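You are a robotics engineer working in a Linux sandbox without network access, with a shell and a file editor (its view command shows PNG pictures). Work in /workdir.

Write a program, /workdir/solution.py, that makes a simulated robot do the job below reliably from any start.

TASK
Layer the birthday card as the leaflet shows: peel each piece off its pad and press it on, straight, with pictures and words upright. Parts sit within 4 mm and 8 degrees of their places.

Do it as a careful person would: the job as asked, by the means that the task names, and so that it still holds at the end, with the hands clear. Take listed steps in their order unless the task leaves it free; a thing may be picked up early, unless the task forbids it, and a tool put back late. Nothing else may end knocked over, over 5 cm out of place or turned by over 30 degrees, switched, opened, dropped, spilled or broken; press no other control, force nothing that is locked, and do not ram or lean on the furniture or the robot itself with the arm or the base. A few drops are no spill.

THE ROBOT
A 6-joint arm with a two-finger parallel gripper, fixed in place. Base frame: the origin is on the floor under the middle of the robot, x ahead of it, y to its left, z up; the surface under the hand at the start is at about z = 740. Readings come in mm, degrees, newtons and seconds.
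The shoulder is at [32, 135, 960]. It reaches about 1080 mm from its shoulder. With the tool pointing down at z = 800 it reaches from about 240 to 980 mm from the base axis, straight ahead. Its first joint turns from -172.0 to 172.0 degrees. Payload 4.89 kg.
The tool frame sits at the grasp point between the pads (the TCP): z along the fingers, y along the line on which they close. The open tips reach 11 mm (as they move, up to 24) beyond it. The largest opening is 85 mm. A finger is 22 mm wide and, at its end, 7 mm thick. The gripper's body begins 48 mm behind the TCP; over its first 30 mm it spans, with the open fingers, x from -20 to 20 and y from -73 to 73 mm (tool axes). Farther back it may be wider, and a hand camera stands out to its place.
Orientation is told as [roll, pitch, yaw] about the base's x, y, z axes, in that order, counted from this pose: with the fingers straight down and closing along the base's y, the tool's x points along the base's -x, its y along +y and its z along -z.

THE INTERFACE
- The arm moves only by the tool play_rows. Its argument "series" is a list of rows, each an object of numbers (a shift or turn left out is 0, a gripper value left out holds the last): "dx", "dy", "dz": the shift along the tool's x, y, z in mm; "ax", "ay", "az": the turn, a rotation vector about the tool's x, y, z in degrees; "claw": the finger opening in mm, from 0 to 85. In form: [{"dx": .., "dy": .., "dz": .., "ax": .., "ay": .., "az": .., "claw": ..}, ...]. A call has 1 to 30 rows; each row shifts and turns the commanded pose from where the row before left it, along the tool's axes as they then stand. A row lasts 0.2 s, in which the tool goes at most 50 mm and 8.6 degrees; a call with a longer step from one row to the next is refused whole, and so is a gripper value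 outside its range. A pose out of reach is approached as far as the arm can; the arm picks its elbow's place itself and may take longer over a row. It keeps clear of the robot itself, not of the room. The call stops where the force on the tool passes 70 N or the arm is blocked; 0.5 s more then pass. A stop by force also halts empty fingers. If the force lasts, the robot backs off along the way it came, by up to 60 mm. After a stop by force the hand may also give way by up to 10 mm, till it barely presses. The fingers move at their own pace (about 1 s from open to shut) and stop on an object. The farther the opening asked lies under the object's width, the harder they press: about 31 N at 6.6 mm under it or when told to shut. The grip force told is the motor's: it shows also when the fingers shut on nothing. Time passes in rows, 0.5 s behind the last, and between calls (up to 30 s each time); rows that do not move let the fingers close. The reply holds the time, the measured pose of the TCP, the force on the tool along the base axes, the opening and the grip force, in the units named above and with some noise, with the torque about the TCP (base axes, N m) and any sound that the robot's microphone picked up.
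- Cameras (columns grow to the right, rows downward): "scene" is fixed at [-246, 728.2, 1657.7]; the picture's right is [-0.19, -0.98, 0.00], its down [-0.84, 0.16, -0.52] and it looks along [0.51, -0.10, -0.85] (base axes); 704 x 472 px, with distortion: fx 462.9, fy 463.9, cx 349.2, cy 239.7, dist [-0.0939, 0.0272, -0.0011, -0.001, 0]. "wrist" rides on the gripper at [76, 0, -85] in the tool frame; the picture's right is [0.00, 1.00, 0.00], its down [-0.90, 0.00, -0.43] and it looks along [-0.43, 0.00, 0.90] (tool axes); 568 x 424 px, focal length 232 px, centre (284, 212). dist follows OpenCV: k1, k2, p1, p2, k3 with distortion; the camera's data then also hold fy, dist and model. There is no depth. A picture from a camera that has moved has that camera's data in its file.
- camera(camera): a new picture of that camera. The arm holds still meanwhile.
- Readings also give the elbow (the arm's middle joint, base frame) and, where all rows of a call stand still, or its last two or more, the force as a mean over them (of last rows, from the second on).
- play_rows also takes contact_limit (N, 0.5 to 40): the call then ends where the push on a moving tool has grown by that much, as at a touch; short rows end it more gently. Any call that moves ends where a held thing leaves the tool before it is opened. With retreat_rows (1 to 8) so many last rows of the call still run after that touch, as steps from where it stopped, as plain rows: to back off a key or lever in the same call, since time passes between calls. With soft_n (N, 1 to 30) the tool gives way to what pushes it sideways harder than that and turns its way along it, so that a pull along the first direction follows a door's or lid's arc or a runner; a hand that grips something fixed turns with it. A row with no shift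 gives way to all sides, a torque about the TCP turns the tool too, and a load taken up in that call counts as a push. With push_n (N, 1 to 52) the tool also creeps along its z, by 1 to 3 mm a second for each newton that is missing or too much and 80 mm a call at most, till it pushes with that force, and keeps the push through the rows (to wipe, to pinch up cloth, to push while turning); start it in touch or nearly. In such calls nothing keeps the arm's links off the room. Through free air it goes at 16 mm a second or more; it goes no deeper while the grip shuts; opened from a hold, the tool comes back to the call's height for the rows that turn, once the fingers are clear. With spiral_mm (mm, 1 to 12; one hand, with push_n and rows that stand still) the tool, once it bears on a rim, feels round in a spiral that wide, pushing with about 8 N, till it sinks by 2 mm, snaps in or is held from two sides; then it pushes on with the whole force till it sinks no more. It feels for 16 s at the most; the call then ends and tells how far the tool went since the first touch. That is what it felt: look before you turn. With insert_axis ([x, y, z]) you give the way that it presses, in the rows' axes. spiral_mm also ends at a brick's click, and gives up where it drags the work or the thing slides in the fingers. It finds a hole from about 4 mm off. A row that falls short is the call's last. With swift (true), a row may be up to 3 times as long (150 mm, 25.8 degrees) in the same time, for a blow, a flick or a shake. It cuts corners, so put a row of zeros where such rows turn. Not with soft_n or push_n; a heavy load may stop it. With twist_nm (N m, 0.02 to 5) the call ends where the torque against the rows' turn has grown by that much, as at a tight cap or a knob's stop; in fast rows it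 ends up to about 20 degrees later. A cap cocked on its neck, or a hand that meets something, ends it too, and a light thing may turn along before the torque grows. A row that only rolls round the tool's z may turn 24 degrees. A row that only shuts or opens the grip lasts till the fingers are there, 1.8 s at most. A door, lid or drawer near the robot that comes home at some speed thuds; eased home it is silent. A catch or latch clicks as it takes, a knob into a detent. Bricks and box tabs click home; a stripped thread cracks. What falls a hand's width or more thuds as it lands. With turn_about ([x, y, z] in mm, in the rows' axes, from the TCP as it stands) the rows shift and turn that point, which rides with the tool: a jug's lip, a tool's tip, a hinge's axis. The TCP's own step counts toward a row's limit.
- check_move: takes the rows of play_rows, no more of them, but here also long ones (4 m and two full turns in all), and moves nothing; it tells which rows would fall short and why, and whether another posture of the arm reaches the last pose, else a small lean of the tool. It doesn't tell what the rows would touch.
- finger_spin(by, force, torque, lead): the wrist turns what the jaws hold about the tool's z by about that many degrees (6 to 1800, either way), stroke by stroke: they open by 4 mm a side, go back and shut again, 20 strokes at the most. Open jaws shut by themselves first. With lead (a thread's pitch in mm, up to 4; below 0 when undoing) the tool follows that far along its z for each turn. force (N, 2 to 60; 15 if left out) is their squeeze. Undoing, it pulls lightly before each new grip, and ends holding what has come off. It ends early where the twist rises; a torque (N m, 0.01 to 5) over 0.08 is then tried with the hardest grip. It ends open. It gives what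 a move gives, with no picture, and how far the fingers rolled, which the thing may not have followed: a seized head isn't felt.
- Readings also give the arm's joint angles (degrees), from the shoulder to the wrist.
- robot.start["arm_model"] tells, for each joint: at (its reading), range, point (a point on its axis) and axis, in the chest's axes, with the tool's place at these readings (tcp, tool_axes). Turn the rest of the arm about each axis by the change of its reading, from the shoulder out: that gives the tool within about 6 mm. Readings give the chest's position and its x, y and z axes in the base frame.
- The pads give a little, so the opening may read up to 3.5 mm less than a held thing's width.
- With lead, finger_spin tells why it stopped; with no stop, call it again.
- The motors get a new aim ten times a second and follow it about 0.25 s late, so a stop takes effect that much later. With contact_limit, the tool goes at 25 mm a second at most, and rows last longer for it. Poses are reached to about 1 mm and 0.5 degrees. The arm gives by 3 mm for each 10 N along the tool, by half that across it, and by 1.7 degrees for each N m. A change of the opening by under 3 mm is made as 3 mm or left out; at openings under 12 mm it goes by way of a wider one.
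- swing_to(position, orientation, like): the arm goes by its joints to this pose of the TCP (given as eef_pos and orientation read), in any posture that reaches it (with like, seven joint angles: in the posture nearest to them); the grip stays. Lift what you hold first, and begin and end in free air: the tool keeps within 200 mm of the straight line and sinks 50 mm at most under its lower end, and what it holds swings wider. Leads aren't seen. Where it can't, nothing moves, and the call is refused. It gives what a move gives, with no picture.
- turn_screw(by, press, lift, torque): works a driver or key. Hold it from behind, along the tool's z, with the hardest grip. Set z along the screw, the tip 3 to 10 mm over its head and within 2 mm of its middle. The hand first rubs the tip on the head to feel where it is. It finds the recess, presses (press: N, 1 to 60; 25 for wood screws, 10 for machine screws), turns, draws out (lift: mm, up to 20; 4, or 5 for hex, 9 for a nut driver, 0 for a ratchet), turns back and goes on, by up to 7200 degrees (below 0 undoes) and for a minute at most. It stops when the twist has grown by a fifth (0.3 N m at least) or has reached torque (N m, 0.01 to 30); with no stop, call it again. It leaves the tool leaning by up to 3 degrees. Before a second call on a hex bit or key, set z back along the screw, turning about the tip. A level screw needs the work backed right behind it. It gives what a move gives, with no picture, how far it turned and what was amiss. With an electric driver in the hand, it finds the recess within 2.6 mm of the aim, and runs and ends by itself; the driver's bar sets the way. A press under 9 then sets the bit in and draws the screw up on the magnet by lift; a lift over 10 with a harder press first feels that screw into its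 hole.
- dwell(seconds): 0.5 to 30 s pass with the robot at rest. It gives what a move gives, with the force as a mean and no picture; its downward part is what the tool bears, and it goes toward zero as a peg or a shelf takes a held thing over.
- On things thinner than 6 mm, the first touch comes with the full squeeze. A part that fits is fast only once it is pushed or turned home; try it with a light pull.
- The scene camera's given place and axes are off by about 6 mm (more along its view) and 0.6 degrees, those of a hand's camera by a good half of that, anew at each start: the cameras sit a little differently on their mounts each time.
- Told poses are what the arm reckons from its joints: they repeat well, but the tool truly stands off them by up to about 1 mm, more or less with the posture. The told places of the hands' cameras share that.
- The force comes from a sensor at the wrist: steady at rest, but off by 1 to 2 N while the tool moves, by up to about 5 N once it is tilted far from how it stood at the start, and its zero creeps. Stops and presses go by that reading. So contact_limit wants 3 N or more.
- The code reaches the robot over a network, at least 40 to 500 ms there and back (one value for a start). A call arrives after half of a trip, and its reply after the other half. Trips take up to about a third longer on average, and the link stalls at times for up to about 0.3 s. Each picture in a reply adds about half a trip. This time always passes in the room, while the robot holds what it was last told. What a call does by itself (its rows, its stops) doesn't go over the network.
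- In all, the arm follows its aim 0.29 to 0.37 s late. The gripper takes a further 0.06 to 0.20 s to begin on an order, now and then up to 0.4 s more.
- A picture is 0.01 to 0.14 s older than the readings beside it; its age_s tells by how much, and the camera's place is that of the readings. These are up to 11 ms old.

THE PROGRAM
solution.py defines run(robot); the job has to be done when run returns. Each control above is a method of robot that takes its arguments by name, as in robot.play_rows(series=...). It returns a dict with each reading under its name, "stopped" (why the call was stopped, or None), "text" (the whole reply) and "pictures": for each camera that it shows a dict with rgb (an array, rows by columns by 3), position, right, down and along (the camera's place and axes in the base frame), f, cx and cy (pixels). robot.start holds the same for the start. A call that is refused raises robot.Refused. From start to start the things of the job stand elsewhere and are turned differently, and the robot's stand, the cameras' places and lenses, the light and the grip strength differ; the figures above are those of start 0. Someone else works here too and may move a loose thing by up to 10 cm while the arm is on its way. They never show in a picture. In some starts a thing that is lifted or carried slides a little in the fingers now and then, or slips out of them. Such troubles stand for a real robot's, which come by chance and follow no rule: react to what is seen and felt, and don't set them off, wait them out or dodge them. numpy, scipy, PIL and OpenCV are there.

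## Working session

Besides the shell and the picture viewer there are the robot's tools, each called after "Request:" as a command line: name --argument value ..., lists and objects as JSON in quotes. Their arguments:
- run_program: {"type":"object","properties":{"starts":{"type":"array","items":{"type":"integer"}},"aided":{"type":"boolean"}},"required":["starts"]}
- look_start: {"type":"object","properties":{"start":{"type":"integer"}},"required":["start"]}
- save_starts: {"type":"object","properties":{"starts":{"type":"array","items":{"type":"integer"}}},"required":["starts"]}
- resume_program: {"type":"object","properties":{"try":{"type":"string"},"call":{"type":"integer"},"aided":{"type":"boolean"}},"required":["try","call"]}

Start 0 reads:
t: 0.0
eef_pos: [511.2, 230.1, 1007.2]
orientation: [0.0, 0.0, 0.0]
contact_force: [0.0, 0.0, 0.0]
torque: [0.0, 0.0, 0.0]
opening: 85.2
grasp_force: 0.0
joint angles: [11.7, 2.8, 0.0, 107.4, 110.2, 90.0, 11.7]
elbow: [79.1, 11.0, 1385.0]
chest position: [0.1, -0.1, 960.2]
chest axes: [[1.0, 0.0, 0.0], [0.0, 1.0, 0.0], [0.0, 0.0, 1.0]]
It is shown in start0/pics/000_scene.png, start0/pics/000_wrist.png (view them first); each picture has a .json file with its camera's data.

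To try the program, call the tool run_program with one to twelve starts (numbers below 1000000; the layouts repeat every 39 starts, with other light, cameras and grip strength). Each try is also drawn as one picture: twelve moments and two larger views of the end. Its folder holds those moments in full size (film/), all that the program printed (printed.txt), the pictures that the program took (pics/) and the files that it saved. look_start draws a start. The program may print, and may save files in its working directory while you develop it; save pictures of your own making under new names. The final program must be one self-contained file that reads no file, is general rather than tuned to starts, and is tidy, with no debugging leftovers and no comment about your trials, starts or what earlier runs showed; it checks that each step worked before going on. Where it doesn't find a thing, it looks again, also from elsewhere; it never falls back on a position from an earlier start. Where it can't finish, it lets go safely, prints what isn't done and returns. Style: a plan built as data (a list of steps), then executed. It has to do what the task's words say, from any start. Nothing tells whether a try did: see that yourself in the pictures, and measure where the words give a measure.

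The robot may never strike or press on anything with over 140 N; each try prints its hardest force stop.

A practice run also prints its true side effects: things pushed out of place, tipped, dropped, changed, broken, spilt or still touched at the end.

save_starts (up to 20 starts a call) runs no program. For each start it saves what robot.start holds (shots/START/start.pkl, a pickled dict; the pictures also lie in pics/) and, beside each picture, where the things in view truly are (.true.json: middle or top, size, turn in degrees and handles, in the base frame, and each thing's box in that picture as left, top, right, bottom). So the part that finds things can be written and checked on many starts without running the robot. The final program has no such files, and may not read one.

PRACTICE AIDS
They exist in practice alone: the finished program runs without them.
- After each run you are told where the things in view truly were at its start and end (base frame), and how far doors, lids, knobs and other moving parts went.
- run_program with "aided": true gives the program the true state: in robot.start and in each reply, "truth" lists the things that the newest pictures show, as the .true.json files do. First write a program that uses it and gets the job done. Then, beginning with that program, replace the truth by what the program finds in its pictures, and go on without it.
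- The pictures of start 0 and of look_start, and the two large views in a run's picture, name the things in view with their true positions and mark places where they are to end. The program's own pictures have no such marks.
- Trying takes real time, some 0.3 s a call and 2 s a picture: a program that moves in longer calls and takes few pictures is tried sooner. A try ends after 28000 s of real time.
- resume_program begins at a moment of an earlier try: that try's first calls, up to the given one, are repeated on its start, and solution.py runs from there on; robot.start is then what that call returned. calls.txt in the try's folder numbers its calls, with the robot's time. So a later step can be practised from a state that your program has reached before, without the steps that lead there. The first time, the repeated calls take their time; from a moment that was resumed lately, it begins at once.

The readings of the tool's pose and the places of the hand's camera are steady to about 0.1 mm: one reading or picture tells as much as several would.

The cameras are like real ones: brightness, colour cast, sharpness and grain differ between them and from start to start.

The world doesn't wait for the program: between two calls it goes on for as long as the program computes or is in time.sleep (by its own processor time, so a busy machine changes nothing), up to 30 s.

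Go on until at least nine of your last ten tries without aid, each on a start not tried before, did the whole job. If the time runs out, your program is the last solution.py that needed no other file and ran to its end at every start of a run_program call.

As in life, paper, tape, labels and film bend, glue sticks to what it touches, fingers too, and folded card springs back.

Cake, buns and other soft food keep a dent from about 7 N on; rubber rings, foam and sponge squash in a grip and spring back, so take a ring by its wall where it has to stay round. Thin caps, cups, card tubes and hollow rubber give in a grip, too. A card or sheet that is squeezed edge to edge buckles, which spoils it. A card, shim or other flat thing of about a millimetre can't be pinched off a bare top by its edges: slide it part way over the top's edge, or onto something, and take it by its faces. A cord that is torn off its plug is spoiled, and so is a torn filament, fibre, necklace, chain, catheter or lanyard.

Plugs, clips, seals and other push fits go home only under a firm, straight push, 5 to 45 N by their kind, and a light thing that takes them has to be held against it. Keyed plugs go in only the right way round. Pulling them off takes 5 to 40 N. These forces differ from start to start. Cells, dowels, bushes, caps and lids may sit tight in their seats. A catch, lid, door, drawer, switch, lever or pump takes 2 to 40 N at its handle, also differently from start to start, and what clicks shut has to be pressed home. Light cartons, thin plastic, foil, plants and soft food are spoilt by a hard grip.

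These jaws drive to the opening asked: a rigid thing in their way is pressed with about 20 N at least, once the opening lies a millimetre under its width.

```bash
cd /workdir; ls -laR . | head -50; cat start0/pics/*.json; nproc; python3 -c "import cv2, scipy, numpy; print(cv2.__version__, scipy.__version__, numpy.__version__)"
```

```text
.:
total 16
drwxr-xr-x  4 agent agent 4096 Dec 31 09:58 .
drwxr-xr-x 22 root  root  4096 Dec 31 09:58 ..
drwxr-xr-x  2 agent agent 4096 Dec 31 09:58 pics
drwxr-xr-x  3 agent agent 4096 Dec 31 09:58 start0

./pics:
total 8
drwxr-xr-x 2 agent agent 4096 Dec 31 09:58 .
drwxr-xr-x 4 agent agent 4096 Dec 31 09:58 ..

./start0:
total 12
drwxr-xr-x 3 agent agent 4096 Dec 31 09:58 .
drwxr-xr-x 4 agent agent 4096 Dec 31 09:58 ..
drwxr-xr-x 2 agent agent 4096 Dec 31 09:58 pics

./start0/pics:
total 696
drwxr-xr-x 2 agent agent   4096 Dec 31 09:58 .
drwxr-xr-x 3 agent agent   4096 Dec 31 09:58 ..
-rw-r--r-- 1 agent agent    277 Jan  1  1970 000_scene.json
-rw-r--r-- 1 agent agent 436686 Jan  1  1970 000_scene.png
-rw-r--r-- 1 agent agent    195 Jan  1  1970 000_wrist.json
-rw-r--r-- 1 agent agent 257122 Jan  1  1970 000_wrist.png
{"position": [-246.0, 728.2, 1657.7], "right": [-0.1863, -0.9825, 0.0], "down": [-0.8371, 0.1587, -0.5235], "along": [0.5143, -0.0975, -0.8521], "f": 462.9, "cx": 349.2, "cy": 239.7, "fy": 463.9, "dist": [-0.0939, 0.0272, -0.0011, -0.001, 0], "model": "radial", "age_s": 0.077}{"position": [435.4, 229.4, 1092.8], "right": [-0.0011, 1.0, -0.0013], "down": [0.9022, 0.0015, 0.4313], "along": [0.4313, -0.0006, -0.9022], "f": 232.5, "cx": 284.0, "cy": 212.0, "age_s": 0.039}2
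4.12.0 1.16.1 2.3.5
```

View /workdir/start0/pics/000_scene.png

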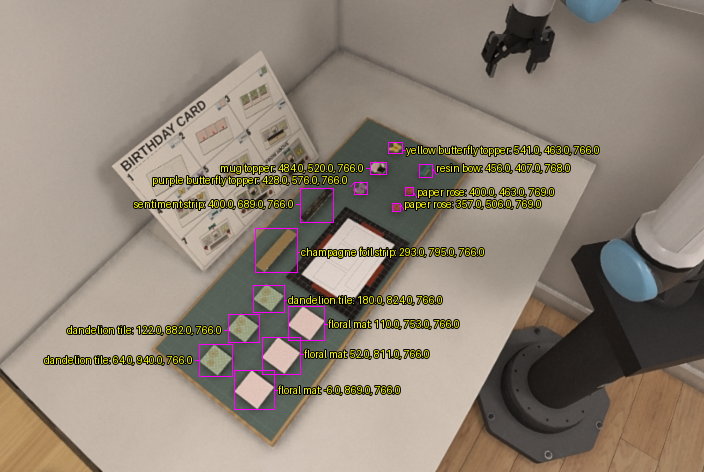

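View /workdir/start0/pics/000_wrist.png

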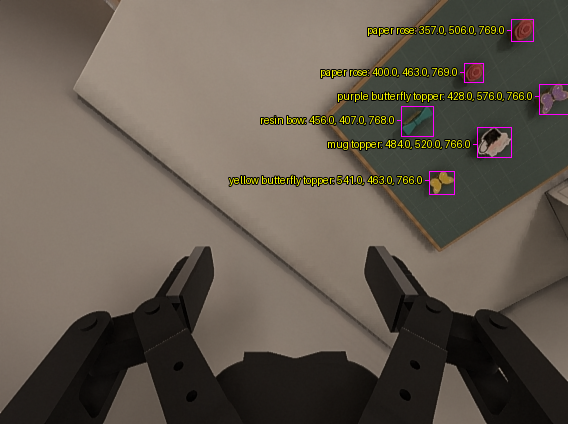

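Request:
save_starts --starts '[0,1,2,3,4,5,6,7,8,9,10,11,12,13,14,15,16,17,18,19]'

```text
shots/0: start.pkl, pics/000_scene.true.json, pics/000_wrist.true.json
shots/1: start.pkl, pics/000_scene.true.json, pics/000_wrist.true.json
shots/2: start.pkl, pics/000_scene.true.json, pics/000_wrist.true.json
shots/3: start.pkl, pics/000_scene.true.json, pics/000_wrist.true.json
shots/4: start.pkl, pics/000_scene.true.json, pics/000_wrist.true.json
shots/5: start.pkl, pics/000_scene.true.json, pics/000_wrist.true.json
shots/6: start.pkl, pics/000_scene.true.json, pics/000_wrist.true.json
shots/7: start.pkl, pics/000_scene.true.json, pics/000_wrist.true.json
shots/8: start.pkl, pics/000_scene.true.json, pics/000_wrist.true.json
shots/9: start.pkl, pics/000_scene.true.json, pics/000_wrist.true.json
shots/10: start.pkl, pics/000_scene.true.json, pics/000_wrist.true.json
shots/11: start.pkl, pics/000_scene.true.json, pics/000_wrist.true.json
shots/12: start.pkl, pics/000_scene.true.json, pics/000_wrist.true.json
shots/13: start.pkl, pics/000_scene.true.json, pics/000_wrist.true.json
shots/14: start.pkl, pics/000_scene.true.json, pics/000_wrist.true.json
shots/15: start.pkl, pics/000_scene.true.json, pics/000_wrist.true.json
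shots/16: start.pkl, pics/000_scene.true.json, pics/000_wrist.true.json
shots/17: start.pkl, pics/000_scene.true.json, pics/000_wrist.true.json
shots/18: start.pkl, pics/000_scene.true.json, pics/000_wrist.true.json
shots/19: start.pkl, pics/000_scene.true.json, pics/000_wrist.true.json
```

Request:
look_start --start 1

```text
t: 0.0
eef_pos: [-35.2, 476.7, 1084.7]
orientation: [0.0, 0.0, 0.0]
contact_force: [0.0, 0.0, 0.0]
torque: [0.0, 0.0, 0.0]
opening: 85.0
grasp_force: 0.0
joint angles: [85.3, -2.7, 0.0, 101.2, 98.4, 90.0, 85.3]
elbow: [51.2, -20.0, 1384.8]
chest position: [0.1, 0.0, 960.2]
chest axes: [[1.0, 0.0, 0.0], [0.0, 1.0, 0.0], [0.0, 0.0, 1.0]]
pictures: runs/002_start1/pics/000_scene.png, runs/002_start1/pics/000_wrist.png
```

```bash
cd /workdir; cat shots/0/pics/000_scene.true.json; echo; python3 -c "
import pickle
d=pickle.load(open('shots/0/start.pkl','rb'))
for k,v in d.items():
    if k!='pictures': print(k,':',v)
for k,v in d['pictures'].items(): print(k,{a:(b if a!='rgb' else b.shape) for a,b in v.items()})
"; ls -R shots/0 runs
```

```text
{"time_s": 0.0, "things": [{"name": "floral mat", "centre": [110.0, 753.0, 766.0], "size": [50.0, 56.0, 4.0], "yaw": -45.0, "tilt": 0, "foot_top_z": [764.0, 768.0], "box": [288, 306, 324, 340]}, {"name": "dandelion tile", "centre": [180.0, 824.0, 766.0], "size": [42.0, 48.0, 4.0], "yaw": -45.0, "tilt": 0, "foot_top_z": [764.0, 768.0], "box": [253, 285, 284, 312]}, {"name": "floral mat", "centre": [52.0, 811.0, 766.0], "size": [50.0, 56.0, 4.0], "yaw": -45.0, "tilt": 0, "foot_top_z": [764.0, 768.0], "box": [262, 337, 300, 374]}, {"name": "dandelion tile", "centre": [122.0, 882.0, 766.0], "size": [42.0, 48.0, 4.0], "yaw": -45.0, "tilt": 0, "foot_top_z": [764.0, 768.0], "box": [228, 314, 259, 342]}, {"name": "floral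 mat", "centre": [-6.0, 869.0, 766.0], "size": [50.0, 56.0, 4.0], "yaw": -45.0, "tilt": 0, "foot_top_z": [764.0, 768.0], "box": [234, 370, 274, 409]}, {"name": "dandelion tile", "centre": [64.0, 940.0, 766.0], "size": [42.0, 48.0, 4.0], "yaw": -45.0, "tilt": 0, "foot_top_z": [764.0, 768.0], "box": [199, 344, 232, 376]}, {"name": "mug topper", "centre": [484.0, 520.0, 766.0], "size": [40.0, 39.0, 4.0], "yaw": -45.0, "tilt": 0, "foot_top_z": [764.0, 768.0], "box": [370, 162, 386, 174]}, {"name": "purple butterfly topper", "centre": [428.0, 576.0, 766.0], "size": [32.0, 26.0, 4.0], "yaw": -45.0, "tilt": 0, "foot_top_z": [764.0, 768.0], "box": [354, 182, 367, 194]}, {"name": "yellow butterfly topper", "centre": [541.0, 463.0, 766.0], "size": [32.0, 26.0, 4.0], "yaw": -45.0, "tilt": 0, "foot_top_z": [764.0, 768.0], "box": [388, 142, 402, 153]}, {"name": "champagne foil strip", "centre": [293.0, 795.0, 766.0], "size": [116.0, 26.0, 4.0], "yaw": -45.0, "tilt": 0, "foot_top_z": [764.0, 768.0], "box": [255, 228, 297, 272]}, {"name": "sentiment strip", "centre": [400.0, 689.0, 766.0], "size": [108.0, 19.0, 4.0], "yaw": -45.0, "tilt": 0, "foot_top_z": [764.0, 768.0], "box": [300, 188, 333, 222]}, {"name": "paper rose", "centre": [357.0, 506.0, 769.0], "size": [20.0, 20.0, 9.0], "yaw": -45.0, "tilt": 0, "foot_top_z": [764.0, 773.0], "box": [392, 203, 400, 211]}, {"name": "paper rose", "centre": [400.0, 463.0, 769.0], "size": [20.0, 20.0, 9.0], "yaw": -45.0, "tilt": 0, "foot_top_z": [764.0, 773.0], "box": [405, 187, 413, 195]}, {"name": "resin bow", "centre": [456.0, 407.0, 768.0], "size": [39.0, 16.0, 8.0], "yaw": -45.0, "tilt": 0, "foot_top_z": [764.0, 772.0], "box": [419, 164, 432, 177]}]}
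stopped : None
text : t: 0.0
eef_pos: [511.2, 230.1, 1007.2]
orientation: [0.0, 0.0, 0.0]
contact_force: [0.0, 0.0, 0.0]
torque: [0.0, 0.0, 0.0]
opening: 85.2
grasp_force: 0.0
joint angles: [11.7, 2.8, 0.0, 107.4, 110.2, 90.0, 11.7]
elbow: [79.1, 11.0, 1385.0]
chest position: [0.1, -0.1, 960.2]
chest axes: [[1.0, 0.0, 0.0], [0.0, 1.0, 0.0], [0.0, 0.0, 1.0]]
t : 0.0
eef_pos : [511.2, 230.1, 1007.2]
orientation : [0.0, 0.0, 0.0]
contact_force : [0.0, 0.0, 0.0]
torque : [0.0, 0.0, 0.0]
opening : 85.2
grasp_force : 0.0
joint angles : [11.7, 2.8, 0.0, 107.4, 110.2, 90.0, 11.7]
elbow : [79.1, 11.0, 1385.0]
chest position : [0.1, -0.1, 960.2]
chest axes : [[1.0, 0.0, 0.0], [0.0, 1.0, 0.0], [0.0, 0.0, 1.0]]
arm_model : {'at': [11.67, 2.77, 0.0, 107.44, 110.2, 90.0, 11.65], 'range': [[-170.0, 170.0], [-95.0, 112.0], [0.0, 0.0], [2.0, 164.0], [-66.0, 273.0], [-170.0, 170.0], [-175.0, 175.0]], 'point': [[60.0, 0.0, 0.0], [32.1, 135.1, 0.0], [32.1, 135.1, 0.0], [78.7, 11.0, 424.5], [438.9, 85.4, 289.1], [413.2, 209.8, 289.1], [511.2, 230.0, 189.1]], 'axis': [[0.0, 0.0, 1.0], [-0.2023, 0.9793, 0.0], [0.0, 0.0, 0.0], [-0.2023, 0.9793, 0.0], [0.2023, -0.9793, 0.0], [-0.9793, -0.2023, 0.0001], [-0.0001, 0.0, -1.0]], 'slides': [False, False, False, False, False, False, False], 'tcp': [511.2, 230.0, 47.1], 'tool_axes': [[-1.0, -0.0003, 0.0001], [-0.0003, 1.0, 0.0], [-0.0001, 0.0, -1.0]]}
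scene {'position': array([-246. ,  728.2, 1657.7]), 'right': array([-0.1863, -0.9825,  0.    ]), 'down': array([-0.8371,  0.1587, -0.5235]), 'along': array([ 0.5143, -0.0975, -0.8521]), 'f': 462.9, 'cx': 349.2, 'cy': 239.7, 'fy': 463.9, 'dist': array([-0.0939,  0.0272, -0.0011, -0.001 ,  0.    ]), 'model': 'radial', 'age_s': 0.077, 'rgb': (472, 704, 3)}
wrist {'position': array([ 435.4,  229.4, 1092.8]), 'right': array([-0.0011,  1.    , -0.0013]), 'down': array([0.9022, 0.0015, 0.4313]), 'along': array([ 4.313e-01, -6.000e-04, -9.022e-01]), 'f': 232.5, 'cx': 284.0, 'cy': 212.0, 'age_s': 0.039, 'rgb': (424, 568, 3)}
runs:
002_start1

runs/002_start1:
pics

runs/002_start1/pics:
000_scene.json
000_scene.png
000_wrist.json
000_wrist.png

shots/0:
pics
start.pkl

shots/0/pics:
000_scene.json
000_scene.png
000_scene.true.json
000_wrist.json
000_wrist.png
000_wrist.true.json
```

View /workdir/runs/002_start1/pics/000_scene.png

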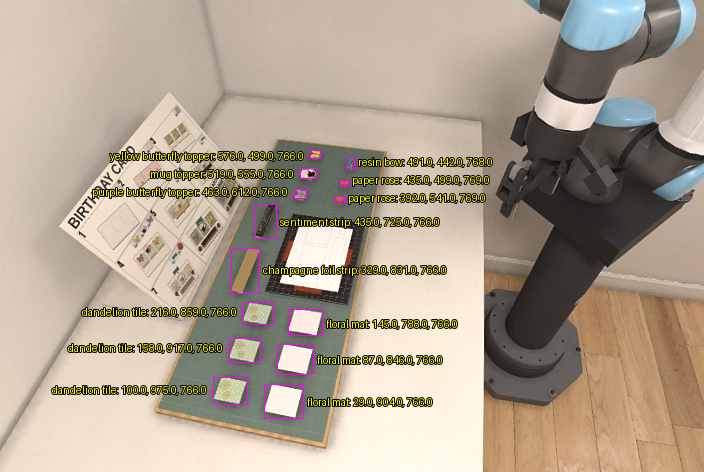

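Request:
save_starts --starts '[20,21,22,23,24,25,26,27,28,29,30,31,32,33,34,35,36,37,38]'

```text
shots/20: start.pkl, pics/000_scene.true.json, pics/000_wrist.true.json
shots/21: start.pkl, pics/000_scene.true.json, pics/000_wrist.true.json
shots/22: start.pkl, pics/000_scene.true.json, pics/000_wrist.true.json
shots/23: start.pkl, pics/000_scene.true.json, pics/000_wrist.true.json
shots/24: start.pkl, pics/000_scene.true.json, pics/000_wrist.true.json
shots/25: start.pkl, pics/000_scene.true.json, pics/000_wrist.true.json
shots/26: start.pkl, pics/000_scene.true.json, pics/000_wrist.true.json
shots/27: start.pkl, pics/000_scene.true.json, pics/000_wrist.true.json
shots/28: start.pkl, pics/000_scene.true.json, pics/000_wrist.true.json
shots/29: start.pkl, pics/000_scene.true.json, pics/000_wrist.true.json
shots/30: start.pkl, pics/000_scene.true.json, pics/000_wrist.true.json
shots/31: start.pkl, pics/000_scene.true.json, pics/000_wrist.true.json
shots/32: start.pkl, pics/000_scene.true.json, pics/000_wrist.true.json
shots/33: start.pkl, pics/000_scene.true.json, pics/000_wrist.true.json
shots/34: start.pkl, pics/000_scene.true.json, pics/000_wrist.true.json
shots/35: start.pkl, pics/000_scene.true.json, pics/000_wrist.true.json
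shots/36: start.pkl, pics/000_scene.true.json, pics/000_wrist.true.json
shots/37: start.pkl, pics/000_scene.true.json, pics/000_wrist.true.json
shots/38: start.pkl, pics/000_scene.true.json, pics/000_wrist.true.json
```

```bash
cd /workdir; mkdir -p tmp; cat > tmp/a.py <<'E'
import pickle, json, numpy as np, cv2
ims=[]
for s in range(39):
    d=pickle.load(open(f'shots/{s}/start.pkl','rb'))
    T=json.load(open(f'shots/{s}/pics/000_scene.true.json'))['things']
    f=[t for t in T if 'foil' in t['name']]
    f=f[0] if f else T[0]
    y=np.radians(f['yaw']); R=np.array([[np.cos(y),np.sin(y)],[-np.sin(y),np.cos(y)]])
    print(s,len(T),'eef',d['eef_pos'],d['orientation'],'chest',d['chest position'],'cam',d['pictures']['scene']['position'],'foil',f['centre'],f['yaw'])
    print('     ',' '.join('%s(%d,%d,%d)'%(t['name'][:6],*(R@(np.array(t['centre'][:2])-f['centre'][:2])).round(),t['yaw']-f['yaw']) for t in T))
    im=d['pictures']['scene']['rgb'][...,::-1].copy()
    cv2.putText(im,str(s),(10,30),0,1,(0,0,255),2)
    ims.append(im)
ims.append(ims[0]*0)
for k in range(0,39,12):
    g=(ims+[ims[0]*0]*12)[k:k+12]
    cv2.imwrite(f'tmp/m{k}.png',np.vstack([np.hstack(g[i:i+3]) for i in range(0,12,3)]))
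E
python3 tmp/a.py
```

```text
0 14 eef [511.2, 230.1, 1007.2] [0.0, 0.0, 0.0] chest [0.1, -0.1, 960.2] cam [-246.   728.2 1657.7] foil [293.0, 795.0, 766.0] -45.0
      floral(-100,-159,0) dandel(-100,-59,0) floral(-182,-159,0) dandel(-182,-59,0) floral(-264,-159,0) dandel(-264,-59,0) mug to(330,-59,0) purple(250,-59,0) yellow(410,-59,0) champa(0,0,0) sentim(151,1,0) paper (250,-159,0) paper (310,-159,0) resin (390,-159,0)
1 14 eef [-35.2, 476.7, 1084.7] [0.0, 0.0, 0.0] chest [0.1, 0.0, 960.2] cam [-280.9  977.8 1555.7] foil [329.0, 831.0, 766.0] -45.0
      floral(-100,-161,0) dandel(-100,-60,0) floral(-182,-161,0) dandel(-182,-60,0) floral(-264,-161,0) dandel(-264,-60,0) mug to(330,-61,0) purple(250,-60,0) yellow(409,-60,0) champa(0,0,0) sentim(150,0,0) paper (250,-161,0) paper (310,-160,0) resin (390,-161,0)
2 14 eef [-120.0, 438.7, 1043.7] [-0.1, 0.0, 0.1] chest [0.0, 0.2, 959.9] cam [-394.3  582.1 1601.6] foil [293.0, 795.0, 766.0] -45.0
      floral(-100,-159,0) dandel(-100,-59,0) floral(-182,-159,0) dandel(-182,-59,0) floral(-264,-159,0) dandel(-264,-59,0) mug to(330,-59,0) purple(250,-59,0) yellow(410,-59,0) champa(0,0,0) sentim(151,1,0) paper (250,-159,0) paper (310,-159,0) resin (390,-159,0)
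3 14 eef [429.5, 310.0, 1100.0] [0.0, 0.0, -0.1] chest [-0.3, 0.1, 960.0] cam [-382.6  824.9 1491.6] foil [293.0, 795.0, 766.0] -45.0
      floral(-100,-159,0) dandel(-100,-59,0) floral(-182,-159,0) dandel(-182,-59,0) floral(-264,-159,0) dandel(-264,-59,0) mug to(330,-59,0) purple(250,-59,0) yellow(410,-59,0) champa(0,0,0) sentim(151,1,0) paper (250,-159,0) paper (310,-159,0) resin (390,-159,0)
4 14 eef [499.6, 226.2, 1034.4] [0.0, 0.0, -0.1] chest [0.0, -0.1, 960.1] cam [-479.3  940.8 1804.6] foil [364.0, 795.0, 766.0] -45.0
      floral(-100,-160,0) dandel(-100,-59,0) floral(-182,-160,0) dandel(-182,-59,0) floral(-264,-160,0) dandel(-264,-59,0) mug to(330,-59,0) purple(250,-59,0) yellow(410,-59,0) champa(0,0,0) sentim(150,0,0) paper (250,-159,0) paper (310,-160,0) resin (390,-159,0)
5 16 eef [270.7, 466.6, 1046.4] [0.0, -0.1, 0.1] chest [-0.1, -0.0, 960.1] cam [-280.9  804.  1601.4] foil [293.0, 795.0, 766.0] -45.0
      floral(-100,-159,0) dandel(-100,-59,0) floral(-182,-159,0) dandel(-182,-59,0) floral(-264,-159,0) dandel(-264,-59,0) mug to(330,-59,0) purple(250,-59,0) yellow(410,-59,0) champa(0,0,0) sentim(151,1,0) paper (250,-159,0) paper (310,-159,0) resin (390,-159,0) pencil(75,-144,0) card m(75,-89,0)
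6 16 eef [209.1, 450.3, 1092.4] [0.1, 0.0, 0.0] chest [-0.1, -0.1, 960.1] cam [-293.   900.  1496.4] foil [364.0, 795.0, 766.0] -45.0
      floral(-100,-160,0) dandel(-100,-59,0) floral(-182,-160,0) dandel(-182,-59,0) floral(-264,-160,0) dandel(-264,-59,0) mug to(330,-59,0) purple(250,-59,0) yellow(410,-59,0) champa(0,0,0) sentim(150,0,0) paper (250,-159,0) paper (310,-160,0) resin (390,-159,0) pencil(75,-144,0) card m(75,-89,0)
7 16 eef [472.1, 260.1, 1055.4] [0.0, 0.0, 0.1] chest [-0.0, 0.0, 960.2] cam [ 242.4  795.8 1581.3] foil [720.0, 405.0, 766.0] -90.0
      floral(-100,-160,0) dandel(-100,-60,0) floral(-182,-160,0) dandel(-182,-60,0) floral(-264,-160,0) dandel(-264,-60,0) mug to(330,-60,0) purple(250,-60,0) yellow(410,-60,0) champa(0,0,0) sentim(150,0,0) paper (250,-160,0) paper (310,-160,0) resin (390,-160,0) pencil(75,-145,0) card m(75,-90,0)
8 16 eef [-20.0, 457.9, 993.9] [0.0, 0.0, 0.0] chest [0.0, 0.0, 960.0] cam [-760.4  769.5 1700.5] foil [258.0, 831.0, 766.0] -45.0
      floral(-100,-161,0) dandel(-100,-60,0) floral(-182,-161,0) dandel(-182,-60,0) floral(-264,-161,0) dandel(-264,-60,0) mug to(330,-60,0) purple(250,-60,0) yellow(410,-59,0) champa(0,0,0) sentim(150,0,0) paper (250,-160,0) paper (310,-160,0) resin (390,-160,0) pencil(76,-145,0) card m(75,-91,0)
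9 14 eef [446.2, -91.1, 1064.2] [0.0, 0.0, -0.2] chest [0.0, 0.1, 959.9] cam [  25.9  880.6 1826.3] foil [720.0, 355.0, 766.0] -90.0
      floral(-100,-160,0) dandel(-100,-60,0) floral(-182,-160,0) dandel(-182,-60,0) floral(-264,-160,0) dandel(-264,-60,0) mug to(330,-60,0) purple(250,-60,0) yellow(410,-60,0) champa(0,0,0) sentim(150,0,0) paper (250,-160,0) paper (310,-160,0) resin (390,-160,0)
10 14 eef [-112.9, 452.9, 1015.1] [-0.1, 0.1, 0.0] chest [0.0, 0.1, 960.0] cam [-346.7  591.3 1597.5] foil [400.0, 831.0, 766.0] -45.0
      floral(-100,-161,0) dandel(-100,-61,0) floral(-182,-161,0) dandel(-182,-61,0) floral(-264,-161,0) dandel(-264,-61,0) mug to(330,-61,0) purple(250,-60,0) yellow(409,-60,0) champa(0,0,0) sentim(150,0,0) paper (250,-161,0) paper (310,-160,0) resin (390,-161,0)
11 15 eef [54.1, 499.9, 1067.5] [0.0, 0.0, 0.0] chest [-0.1, 0.1, 960.2] cam [ 366.8   77.  1549.2] foil [329.0, 831.0, 766.0] -45.0
      floral(-100,-161,0) dandel(-100,-60,0) floral(-182,-161,0) dandel(-182,-60,0) floral(-264,-161,0) dandel(-264,-60,0) mug to(330,-61,0) purple(250,-60,0) yellow(409,-60,0) champa(0,0,0) sentim(150,0,0) paper (250,-161,0) paper (310,-160,0) resin (390,-161,0) pencil(75,-146,0)
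12 15 eef [12.4, 574.5, 1059.7] [0.0, 0.0, 0.0] chest [-0.1, -0.0, 960.0] cam [-393.6 1033.6 1340.2] foil [329.0, 831.0, 766.0] -45.0
      floral(-100,-161,0) dandel(-100,-60,0) floral(-182,-161,0) dandel(-182,-60,0) floral(-264,-161,0) dandel(-264,-60,0) mug to(330,-61,0) purple(250,-60,0) yellow(409,-60,0) champa(0,0,0) sentim(150,0,0) paper (250,-161,0) paper (310,-160,0) resin (390,-161,0) pencil(75,-146,0)
13 14 eef [-152.5, 491.5, 1003.0] [-0.2, 0.1, 0.1] chest [-0.1, 0.0, 960.1] cam [-633.   630.8 1809.6] foil [329.0, 760.0, 766.0] -45.0
      floral(-100,-160,0) dandel(-100,-60,0) floral(-182,-160,0) dandel(-182,-60,0) floral(-264,-160,0) dandel(-264,-60,0) mug to(330,-61,0) purple(250,-60,0) yellow(409,-60,0) champa(0,0,0) sentim(150,0,0) paper (250,-161,0) paper (310,-160,0) resin (390,-161,0)
14 16 eef [103.0, 430.9, 1020.0] [0.0, 0.0, 0.0] chest [0.0, 0.0, 959.9] cam [-269.2  684.7 1622.6] foil [329.0, 831.0, 766.0] -45.0
      floral(-100,-161,0) dandel(-100,-60,0) floral(-182,-161,0) dandel(-182,-60,0) floral(-264,-161,0) dandel(-264,-60,0) mug to(330,-61,0) purple(250,-60,0) yellow(409,-60,0) champa(0,0,0) sentim(150,0,0) paper (250,-161,0) paper (310,-160,0) resin (390,-161,0) pencil(75,-146,0) card m(75,-91,0)
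15 14 eef [-98.4, 576.0, 1074.5] [0.1, -0.1, 0.1] chest [0.0, 0.1, 959.9] cam [-230.9  833.3 1579.5] foil [400.0, 760.0, 766.0] -45.0
      floral(-100,-160,0) dandel(-100,-61,0) floral(-182,-160,0) dandel(-182,-61,0) floral(-264,-160,0) dandel(-264,-61,0) mug to(330,-61,0) purple(250,-60,0) yellow(409,-60,0) champa(0,0,0) sentim(150,0,0) paper (250,-161,0) paper (310,-160,0) resin (390,-161,0)
16 14 eef [270.0, 493.3, 1097.9] [0.0, 0.0, -0.1] chest [-0.1, 0.2, 960.0] cam [  96.8  941.3 1351.9] foil [720.0, 405.0, 766.0] -90.0
      floral(-100,-160,0) dandel(-100,-60,0) floral(-182,-160,0) dandel(-182,-60,0) floral(-264,-160,0) dandel(-264,-60,0) mug to(330,-60,0) purple(250,-60,0) yellow(410,-60,0) champa(0,0,0) sentim(150,0,0) paper (250,-160,0) paper (310,-160,0) resin (390,-160,0)
17 14 eef [426.1, 206.3, 1073.6] [-0.2, 0.1, 0.2] chest [-0.1, 0.1, 959.9] cam [-409.5  746.6 1574.3] foil [258.0, 831.0, 766.0] -45.0
      floral(-100,-161,0) dandel(-100,-60,0) floral(-182,-161,0) dandel(-182,-60,0) floral(-264,-161,0) dandel(-264,-60,0) mug to(330,-60,0) purple(250,-60,0) yellow(410,-59,0) champa(0,0,0) sentim(150,0,0) paper (250,-160,0) paper (310,-160,0) resin (390,-160,0)
18 16 eef [300.2, 350.6, 1023.9] [0.0, -0.1, 0.4] chest [-0.1, -0.0, 959.9] cam [-316.4  745.9 1587.1] foil [293.0, 795.0, 766.0] -45.0
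      floral(-100,-159,0) dandel(-100,-59,0) floral(-182,-159,0) dandel(-182,-59,0) floral(-264,-159,0) dandel(-264,-59,0) mug to(330,-59,0) purple(250,-59,0) yellow(410,-59,0) champa(0,0,0) sentim(151,1,0) paper (250,-159,0) paper (310,-159,0) resin (390,-159,0) pencil(75,-144,0) card m(75,-89,0)
19 14 eef [-50.8, 464.6, 1072.2] [0.1, -0.1, 0.1] chest [-0.1, -0.0, 960.2] cam [ 417.7  121.1 1617.5] foil [293.0, 795.0, 766.0] -45.0
      floral(-100,-159,0) dandel(-100,-59,0) floral(-182,-159,0) dandel(-182,-59,0) floral(-264,-159,0) dandel(-264,-59,0) mug to(330,-59,0) purple(250,-59,0) yellow(410,-59,0) champa(0,0,0) sentim(151,1,0) paper (250,-159,0) paper (310,-159,0) resin (390,-159,0)
20 14 eef [446.0, -115.8, 1000.0] [0.0, 0.0, 0.1] chest [-0.1, 0.1, 960.0] cam [ 107.4  932.2 1840.9] foil [720.0, 355.0, 766.0] -90.0
      floral(-100,-160,0) dandel(-100,-60,0) floral(-182,-160,0) dandel(-182,-60,0) floral(-264,-160,0) dandel(-264,-60,0) mug to(330,-60,0) purple(250,-60,0) yellow(410,-60,0) champa(0,0,0) sentim(150,0,0) paper (250,-160,0) paper (310,-160,0) resin (390,-160,0)
21 14 eef [226.9, 374.1, 1050.0] [0.0, 0.0, 0.0] chest [0.2, -0.1, 960.0] cam [ 381.8  923.9 1506.6] foil [720.0, 355.0, 766.0] -90.0
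      floral(-100,-160,0) dandel(-100,-60,0) floral(-182,-160,0) dandel(-182,-60,0) floral(-264,-160,0) dandel(-264,-60,0) mug to(330,-60,0) purple(250,-60,0) yellow(410,-60,0) champa(0,0,0) sentim(150,0,0) paper (250,-160,0) paper (310,-160,0) resin (390,-160,0)
22 16 eef [256.9, 478.0, 1016.1] [0.0, -0.1, 0.1] chest [-0.1, 0.1, 960.0] cam [-672.7  756.8 1723.5] foil [293.0, 795.0, 766.0] -45.0
      floral(-100,-159,0) dandel(-100,-59,0) floral(-182,-159,0) dandel(-182,-59,0) floral(-264,-159,0) dandel(-264,-59,0) mug to(330,-59,0) purple(250,-59,0) yellow(410,-59,0) champa(0,0,0) sentim(151,1,0) paper (250,-159,0) paper (310,-159,0) resin (390,-159,0) pencil(75,-144,0) card m(75,-89,0)
23 15 eef [429.6, -76.8, 1009.0] [0.0, -0.1, 0.0] chest [0.0, -0.0, 959.8] cam [ 217.6  589.8 1634.5] foil [720.0, 305.0, 766.0] -90.0
      floral(-100,-160,0) dandel(-100,-60,0) floral(-182,-160,0) dandel(-182,-60,0) floral(-264,-160,0) dandel(-264,-60,0) mug to(330,-60,0) purple(250,-60,0) yellow(410,-60,0) champa(0,0,0) sentim(150,0,0) paper (250,-160,0) paper (310,-160,0) resin (390,-160,0) pencil(75,-145,0)
24 16 eef [336.5, 535.9, 1063.5] [0.1, -0.1, -0.1] chest [-0.0, 0.0, 960.2] cam [-593.1  899.7 1780.9] foil [293.0, 795.0, 766.0] -45.0
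      floral(-100,-159,0) dandel(-100,-59,0) floral(-182,-159,0) dandel(-182,-59,0) floral(-264,-159,0) dandel(-264,-59,0) mug to(330,-59,0) purple(250,-59,0) yellow(410,-59,0) champa(0,0,0) sentim(151,1,0) paper (250,-159,0) paper (310,-159,0) resin (390,-159,0) pencil(75,-144,0) card m(75,-89,0)
25 16 eef [290.4, 458.2, 1062.4] [0.0, 0.0, 0.0] chest [0.1, 0.3, 960.0] cam [-306.8  692.5 1492.8] foil [400.0, 760.0, 766.0] -45.0
      floral(-100,-160,0) dandel(-100,-61,0) floral(-182,-160,0) dandel(-182,-61,0) floral(-264,-160,0) dandel(-264,-61,0) mug to(330,-61,0) purple(250,-60,0) yellow(409,-60,0) champa(0,0,0) sentim(150,0,0) paper (250,-161,0) paper (310,-160,0) resin (390,-161,0) pencil(74,-145,0) card m(75,-91,0)
26 14 eef [410.3, 376.1, 1094.1] [0.0, 0.0, 0.0] chest [-0.2, -0.0, 960.0] cam [-272.9  645.2 1532. ] foil [400.0, 831.0, 766.0] -45.0
      floral(-100,-161,0) dandel(-100,-61,0) floral(-182,-161,0) dandel(-182,-61,0) floral(-264,-161,0) dandel(-264,-61,0) mug to(330,-61,0) purple(250,-60,0) yellow(409,-60,0) champa(0,0,0) sentim(150,0,0) paper (250,-161,0) paper (310,-160,0) resin (390,-161,0)
27 16 eef [5.5, 508.6, 1020.1] [0.0, 0.0, 0.0] chest [0.0, -0.0, 960.0] cam [-668.6  946.7 1737.1] foil [258.0, 831.0, 766.0] -45.0
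      floral(-100,-161,0) dandel(-100,-60,0) floral(-182,-161,0) dandel(-182,-60,0) floral(-264,-161,0) dandel(-264,-60,0) mug to(330,-60,0) purple(250,-60,0) yellow(410,-59,0) champa(0,0,0) sentim(150,0,0) paper (250,-160,0) paper (310,-160,0) resin (390,-160,0) pencil(76,-145,0) card m(75,-91,0)
28 15 eef [-69.3, 511.5, 1046.7] [0.0, 0.0, 0.0] chest [-0.1, -0.2, 960.0] cam [-337.6  897.2 1540.8] foil [293.0, 795.0, 766.0] -45.0
      floral(-100,-159,0) dandel(-100,-59,0) floral(-182,-159,0) dandel(-182,-59,0) floral(-264,-159,0) dandel(-264,-59,0) mug to(330,-59,0) purple(250,-59,0) yellow(410,-59,0) champa(0,0,0) sentim(151,1,0) paper (250,-159,0) paper (310,-159,0) resin (390,-159,0) pencil(75,-144,0)
29 16 eef [146.0, 410.6, 1054.3] [0.0, 0.0, 0.0] chest [-0.2, -0.1, 960.1] cam [-376.7 1022.3 1466.5] foil [258.0, 831.0, 766.0] -45.0
      floral(-100,-161,0) dandel(-100,-60,0) floral(-182,-161,0) dandel(-182,-60,0) floral(-264,-161,0) dandel(-264,-60,0) mug to(330,-60,0) purple(250,-60,0) yellow(410,-59,0) champa(0,0,0) sentim(150,0,0) paper (250,-160,0) paper (310,-160,0) resin (390,-160,0) pencil(76,-145,0) card m(75,-91,0)
30 14 eef [448.1, -222.7, 1000.5] [0.0, 0.1, 0.0] chest [-0.1, 0.1, 959.8] cam [ 260.1  725.1 1524.5] foil [720.0, 255.0, 766.0] -90.0
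      floral(-100,-160,0) dandel(-100,-60,0) floral(-182,-160,0) dandel(-182,-60,0) floral(-264,-160,0) dandel(-264,-60,0) mug to(330,-60,0) purple(250,-60,0) yellow(410,-60,0) champa(0,0,0) sentim(150,0,0) paper (250,-160,0) paper (310,-160,0) resin (390,-160,0)
31 16 eef [531.6, 177.7, 1021.0] [0.0, 0.0, 0.1] chest [-0.0, 0.1, 959.8] cam [ 249.8  981.5 1403.1] foil [720.0, 405.0, 766.0] -90.0
      floral(-100,-160,0) dandel(-100,-60,0) floral(-182,-160,0) dandel(-182,-60,0) floral(-264,-160,0) dandel(-264,-60,0) mug to(330,-60,0) purple(250,-60,0) yellow(410,-60,0) champa(0,0,0) sentim(150,0,0) paper (250,-160,0) paper (310,-160,0) resin (390,-160,0) pencil(75,-145,0) card m(75,-90,0)
32 14 eef [356.6, 279.3, 1052.2] [0.0, 0.1, 0.0] chest [0.1, 0.0, 959.8] cam [ 483.9  192.9 1622.1] foil [329.0, 831.0, 766.0] -45.0
      floral(-100,-161,0) dandel(-100,-60,0) floral(-182,-161,0) dandel(-182,-60,0) floral(-264,-161,0) dandel(-264,-60,0) mug to(330,-61,0) purple(250,-60,0) yellow(409,-60,0) champa(0,0,0) sentim(150,0,0) paper (250,-161,0) paper (310,-160,0) resin (390,-161,0)
33 14 eef [525.7, 193.9, 997.5] [0.0, 0.0, 0.0] chest [-0.0, -0.0, 960.2] cam [-272.8  679.2 1610.7] foil [329.0, 760.0, 766.0] -45.0
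      floral(-100,-160,0) dandel(-100,-60,0) floral(-182,-160,0) dandel(-182,-60,0) floral(-264,-160,0) dandel(-264,-60,0) mug to(330,-61,0) purple(250,-60,0) yellow(409,-60,0) champa(0,0,0) sentim(150,0,0) paper (250,-161,0) paper (310,-160,0) resin (390,-161,0)
34 16 eef [56.8, 439.4, 1024.5] [-0.1, 0.1, 0.1] chest [-0.1, -0.0, 960.1] cam [-486.   749.2 1397.4] foil [293.0, 795.0, 766.0] -45.0
      floral(-100,-159,0) dandel(-100,-59,0) floral(-182,-159,0) dandel(-182,-59,0) floral(-264,-159,0) dandel(-264,-59,0) mug to(330,-59,0) purple(250,-59,0) yellow(410,-59,0) champa(0,0,0) sentim(151,1,0) paper (250,-159,0) paper (310,-159,0) resin (390,-159,0) pencil(75,-144,0) card m(75,-89,0)
35 16 eef [382.8, 296.4, 1083.1] [0.0, 0.0, -0.1] chest [0.1, -0.1, 960.1] cam [ 412.  -207.1 1619.1] foil [720.0, 355.0, 766.0] -90.0
      floral(-100,-160,0) dandel(-100,-60,0) floral(-182,-160,0) dandel(-182,-60,0) floral(-264,-160,0) dandel(-264,-60,0) mug to(330,-60,0) purple(250,-60,0) yellow(410,-60,0) champa(0,0,0) sentim(150,0,0) paper (250,-160,0) paper (310,-160,0) resin (390,-160,0) pencil(75,-145,0) card m(75,-90,0)
36 14 eef [518.9, 211.6, 1004.3] [0.0, 0.0, 0.0] chest [-0.0, 0.1, 959.9] cam [-951.3  665.9 1926.2] foil [364.0, 725.0, 766.0] -45.0
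      floral(-100,-161,0) dandel(-100,-60,0) floral(-182,-161,0) dandel(-182,-60,0) floral(-264,-161,0) dandel(-264,-60,0) mug to(330,-60,0) purple(250,-59,0) yellow(411,-60,0) champa(0,0,0) sentim(150,0,0) paper (250,-160,0) paper (310,-161,0) resin (390,-160,0)
37 16 eef [366.0, 380.6, 991.3] [-0.1, 0.0, 0.0] chest [-0.1, 0.1, 960.1] cam [ 295.4 -117.4 1614.6] foil [720.0, 405.0, 766.0] -90.0
      floral(-100,-160,0) dandel(-100,-60,0) floral(-182,-160,0) dandel(-182,-60,0) floral(-264,-160,0) dandel(-264,-60,0) mug to(330,-60,0) purple(250,-60,0) yellow(410,-60,0) champa(0,0,0) sentim(150,0,0) paper (250,-160,0) paper (310,-160,0) resin (390,-160,0) pencil(75,-145,0) card m(75,-90,0)
38 15 eef [282.0, 400.2, 1085.6] [0.0, 0.0, 0.0] chest [-0.0, -0.0, 960.1] cam [-246.7  880.1 1588.9] foil [329.0, 831.0, 766.0] -45.0
      floral(-100,-161,0) dandel(-100,-60,0) floral(-182,-161,0) dandel(-182,-60,0) floral(-264,-161,0) dandel(-264,-60,0) mug to(330,-61,0) purple(250,-60,0) yellow(409,-60,0) champa(0,0,0) sentim(150,0,0) paper (250,-161,0) paper (310,-160,0) resin (390,-161,0) pencil(75,-146,0)
```

View /workdir/tmp/m0.png

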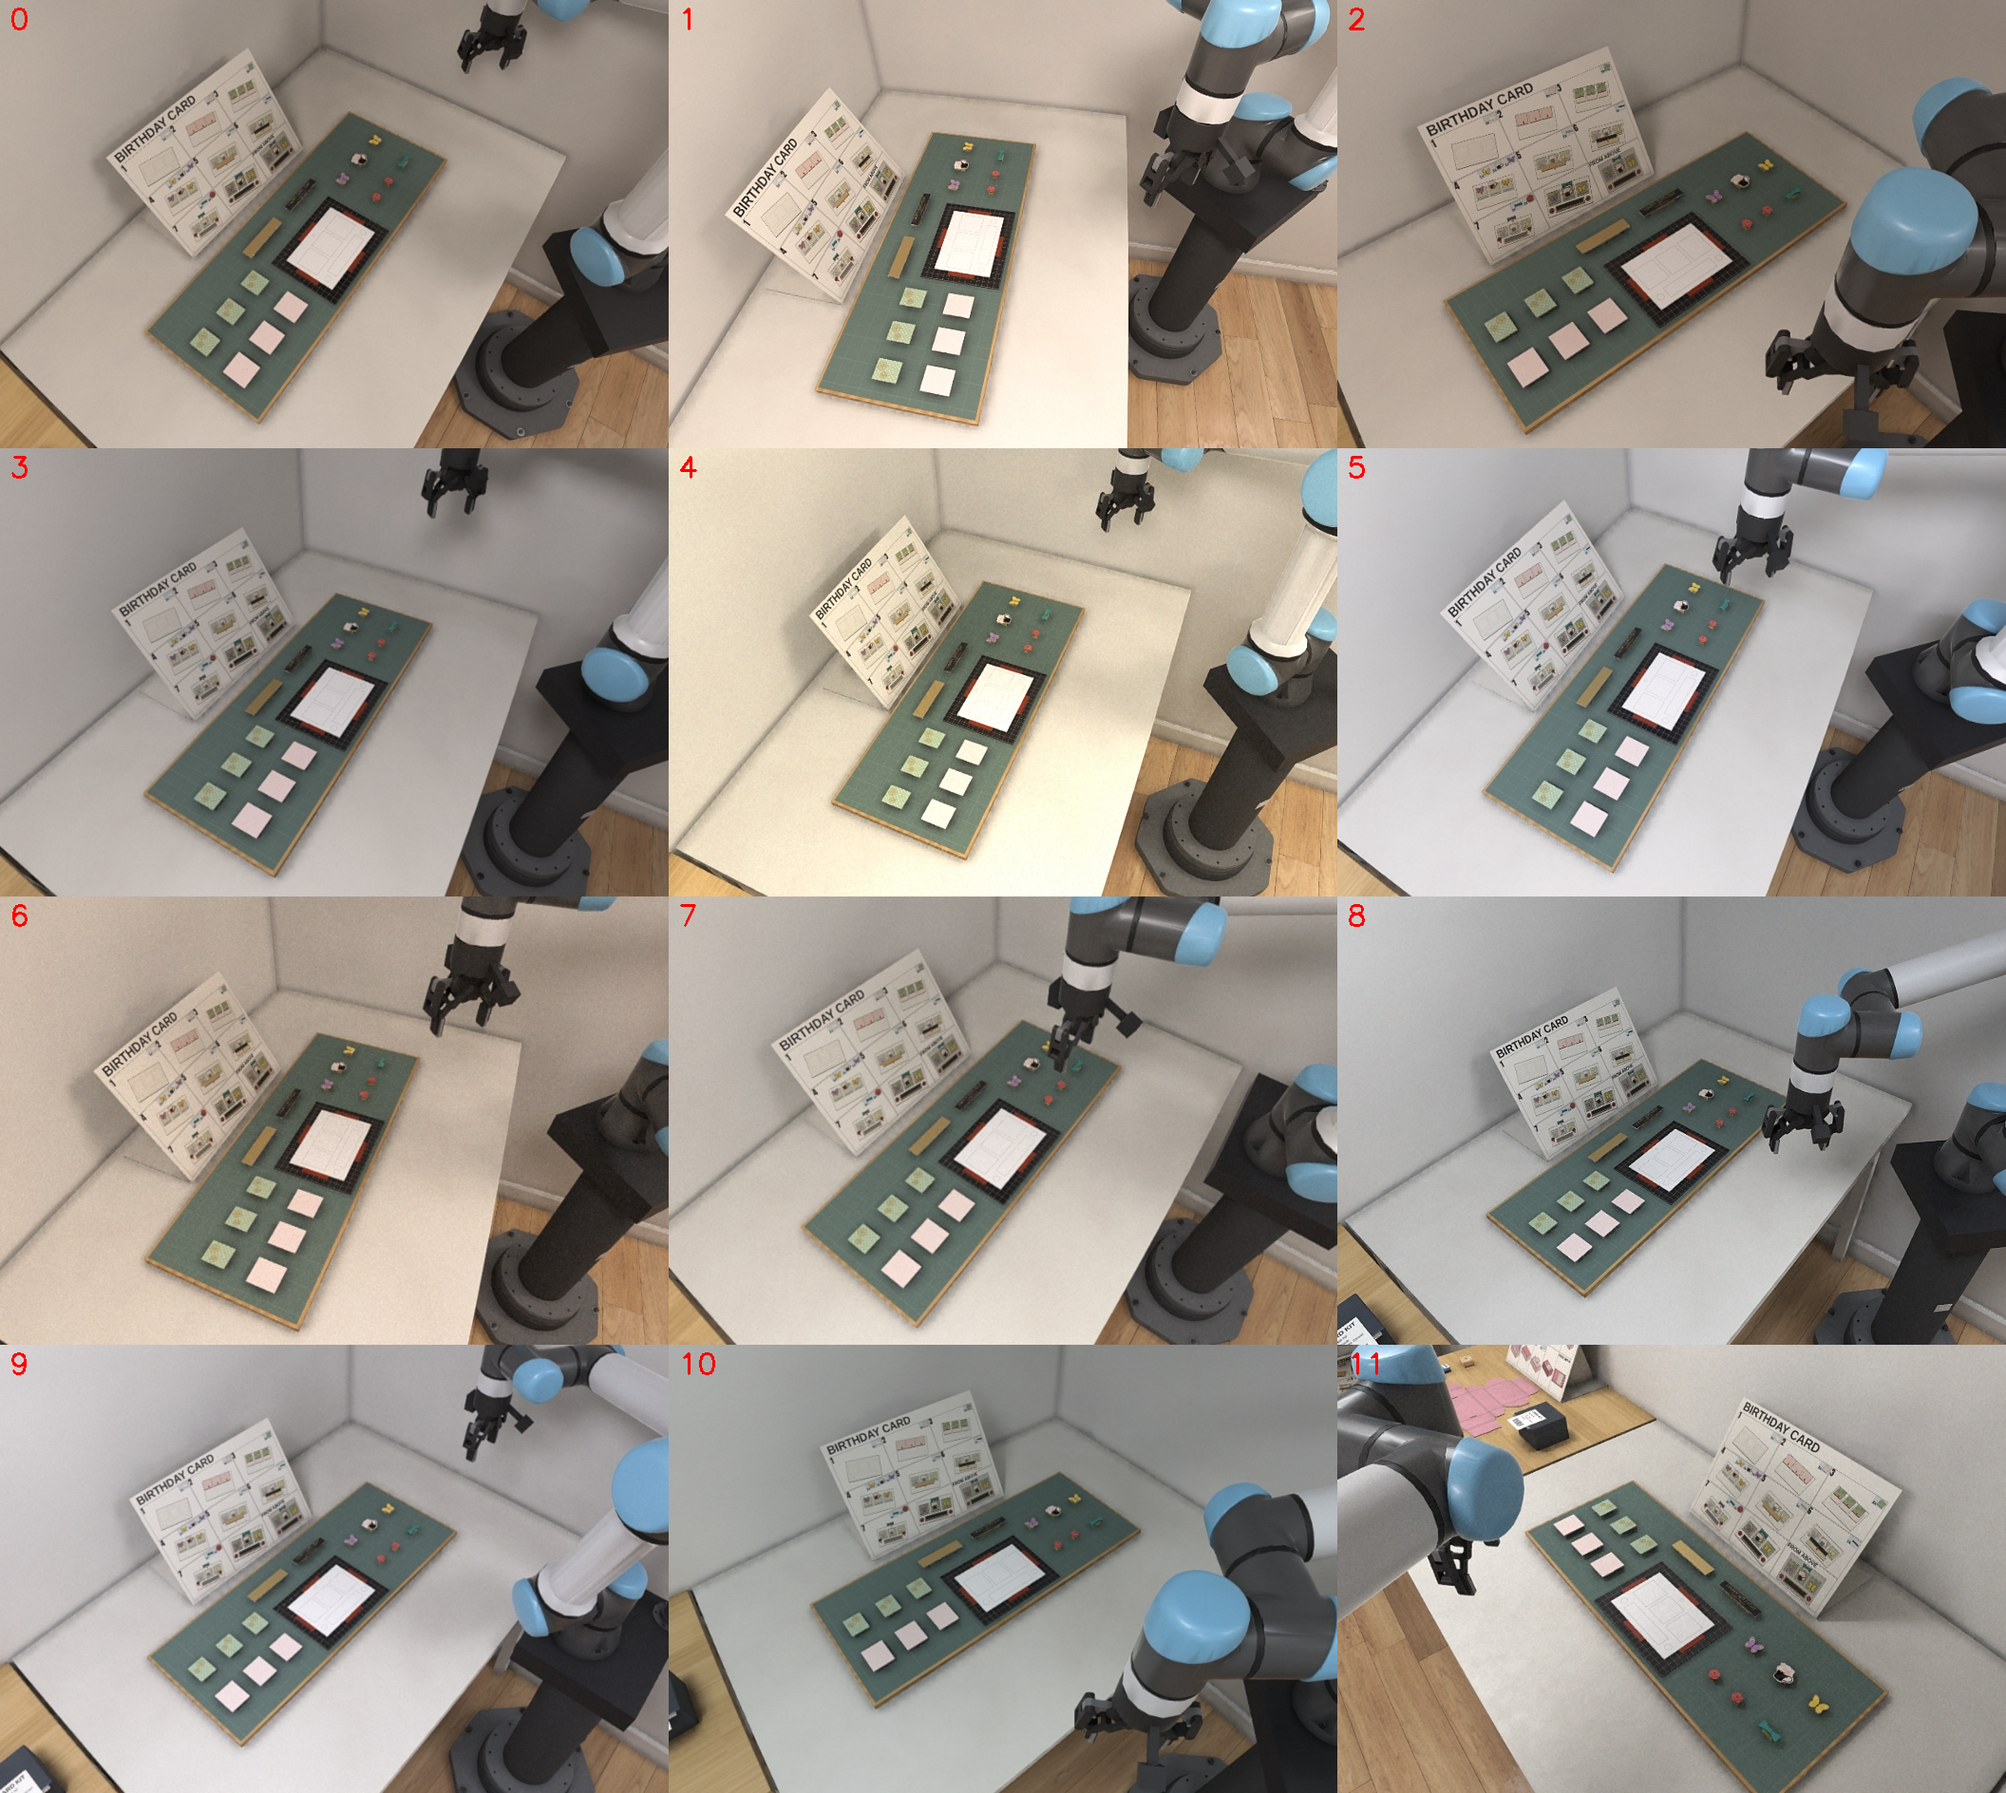

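```bash
cd /workdir; python3 -c "
import json,glob
seen=set()
for s in range(39):
  for c in ['scene','wrist']:
    for t in json.load(open(f'shots/{s}/pics/000_{c}.true.json'))['things']:
        k=(t['name'],tuple(t.get('size',[])),tuple(t.get('foot_top_z',[])))
        if k not in seen: seen.add(k); print(s,c,t)
"
```

```text
0 scene {'name': 'floral mat', 'centre': [110.0, 753.0, 766.0], 'size': [50.0, 56.0, 4.0], 'yaw': -45.0, 'tilt': 0, 'foot_top_z': [764.0, 768.0], 'box': [288, 306, 324, 340]}
0 scene {'name': 'dandelion tile', 'centre': [180.0, 824.0, 766.0], 'size': [42.0, 48.0, 4.0], 'yaw': -45.0, 'tilt': 0, 'foot_top_z': [764.0, 768.0], 'box': [253, 285, 284, 312]}
0 scene {'name': 'mug topper', 'centre': [484.0, 520.0, 766.0], 'size': [40.0, 39.0, 4.0], 'yaw': -45.0, 'tilt': 0, 'foot_top_z': [764.0, 768.0], 'box': [370, 162, 386, 174]}
0 scene {'name': 'purple butterfly topper', 'centre': [428.0, 576.0, 766.0], 'size': [32.0, 26.0, 4.0], 'yaw': -45.0, 'tilt': 0, 'foot_top_z': [764.0, 768.0], 'box': [354, 182, 367, 194]}
0 scene {'name': 'yellow butterfly topper', 'centre': [541.0, 463.0, 766.0], 'size': [32.0, 26.0, 4.0], 'yaw': -45.0, 'tilt': 0, 'foot_top_z': [764.0, 768.0], 'box': [388, 142, 402, 153]}
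0 scene {'name': 'champagne foil strip', 'centre': [293.0, 795.0, 766.0], 'size': [116.0, 26.0, 4.0], 'yaw': -45.0, 'tilt': 0, 'foot_top_z': [764.0, 768.0], 'box': [255, 228, 297, 272]}
0 scene {'name': 'sentiment strip', 'centre': [400.0, 689.0, 766.0], 'size': [108.0, 19.0, 4.0], 'yaw': -45.0, 'tilt': 0, 'foot_top_z': [764.0, 768.0], 'box': [300, 188, 333, 222]}
0 scene {'name': 'paper rose', 'centre': [357.0, 506.0, 769.0], 'size': [20.0, 20.0, 9.0], 'yaw': -45.0, 'tilt': 0, 'foot_top_z': [764.0, 773.0], 'box': [392, 203, 400, 211]}
0 scene {'name': 'resin bow', 'centre': [456.0, 407.0, 768.0], 'size': [39.0, 16.0, 8.0], 'yaw': -45.0, 'tilt': 0, 'foot_top_z': [764.0, 772.0], 'box': [419, 164, 432, 177]}
5 scene {'name': 'penciled card blank', 'centre': [244.0, 640.0, 760.0], 'size': [178.0, 127.0, 2.0], 'yaw': -45.0, 'tilt': 0, 'foot_top_z': [759.0, 761.0], 'box': [299, 215, 388, 297]}
5 scene {'name': 'card making board', 'centre': [283.0, 679.0, 752.0], 'size': [800.0, 320.0, 24.0], 'yaw': -45.0, 'tilt': 0, 'foot_top_z': [740.0, 764.0], 'box': [151, 122, 450, 447]}
```

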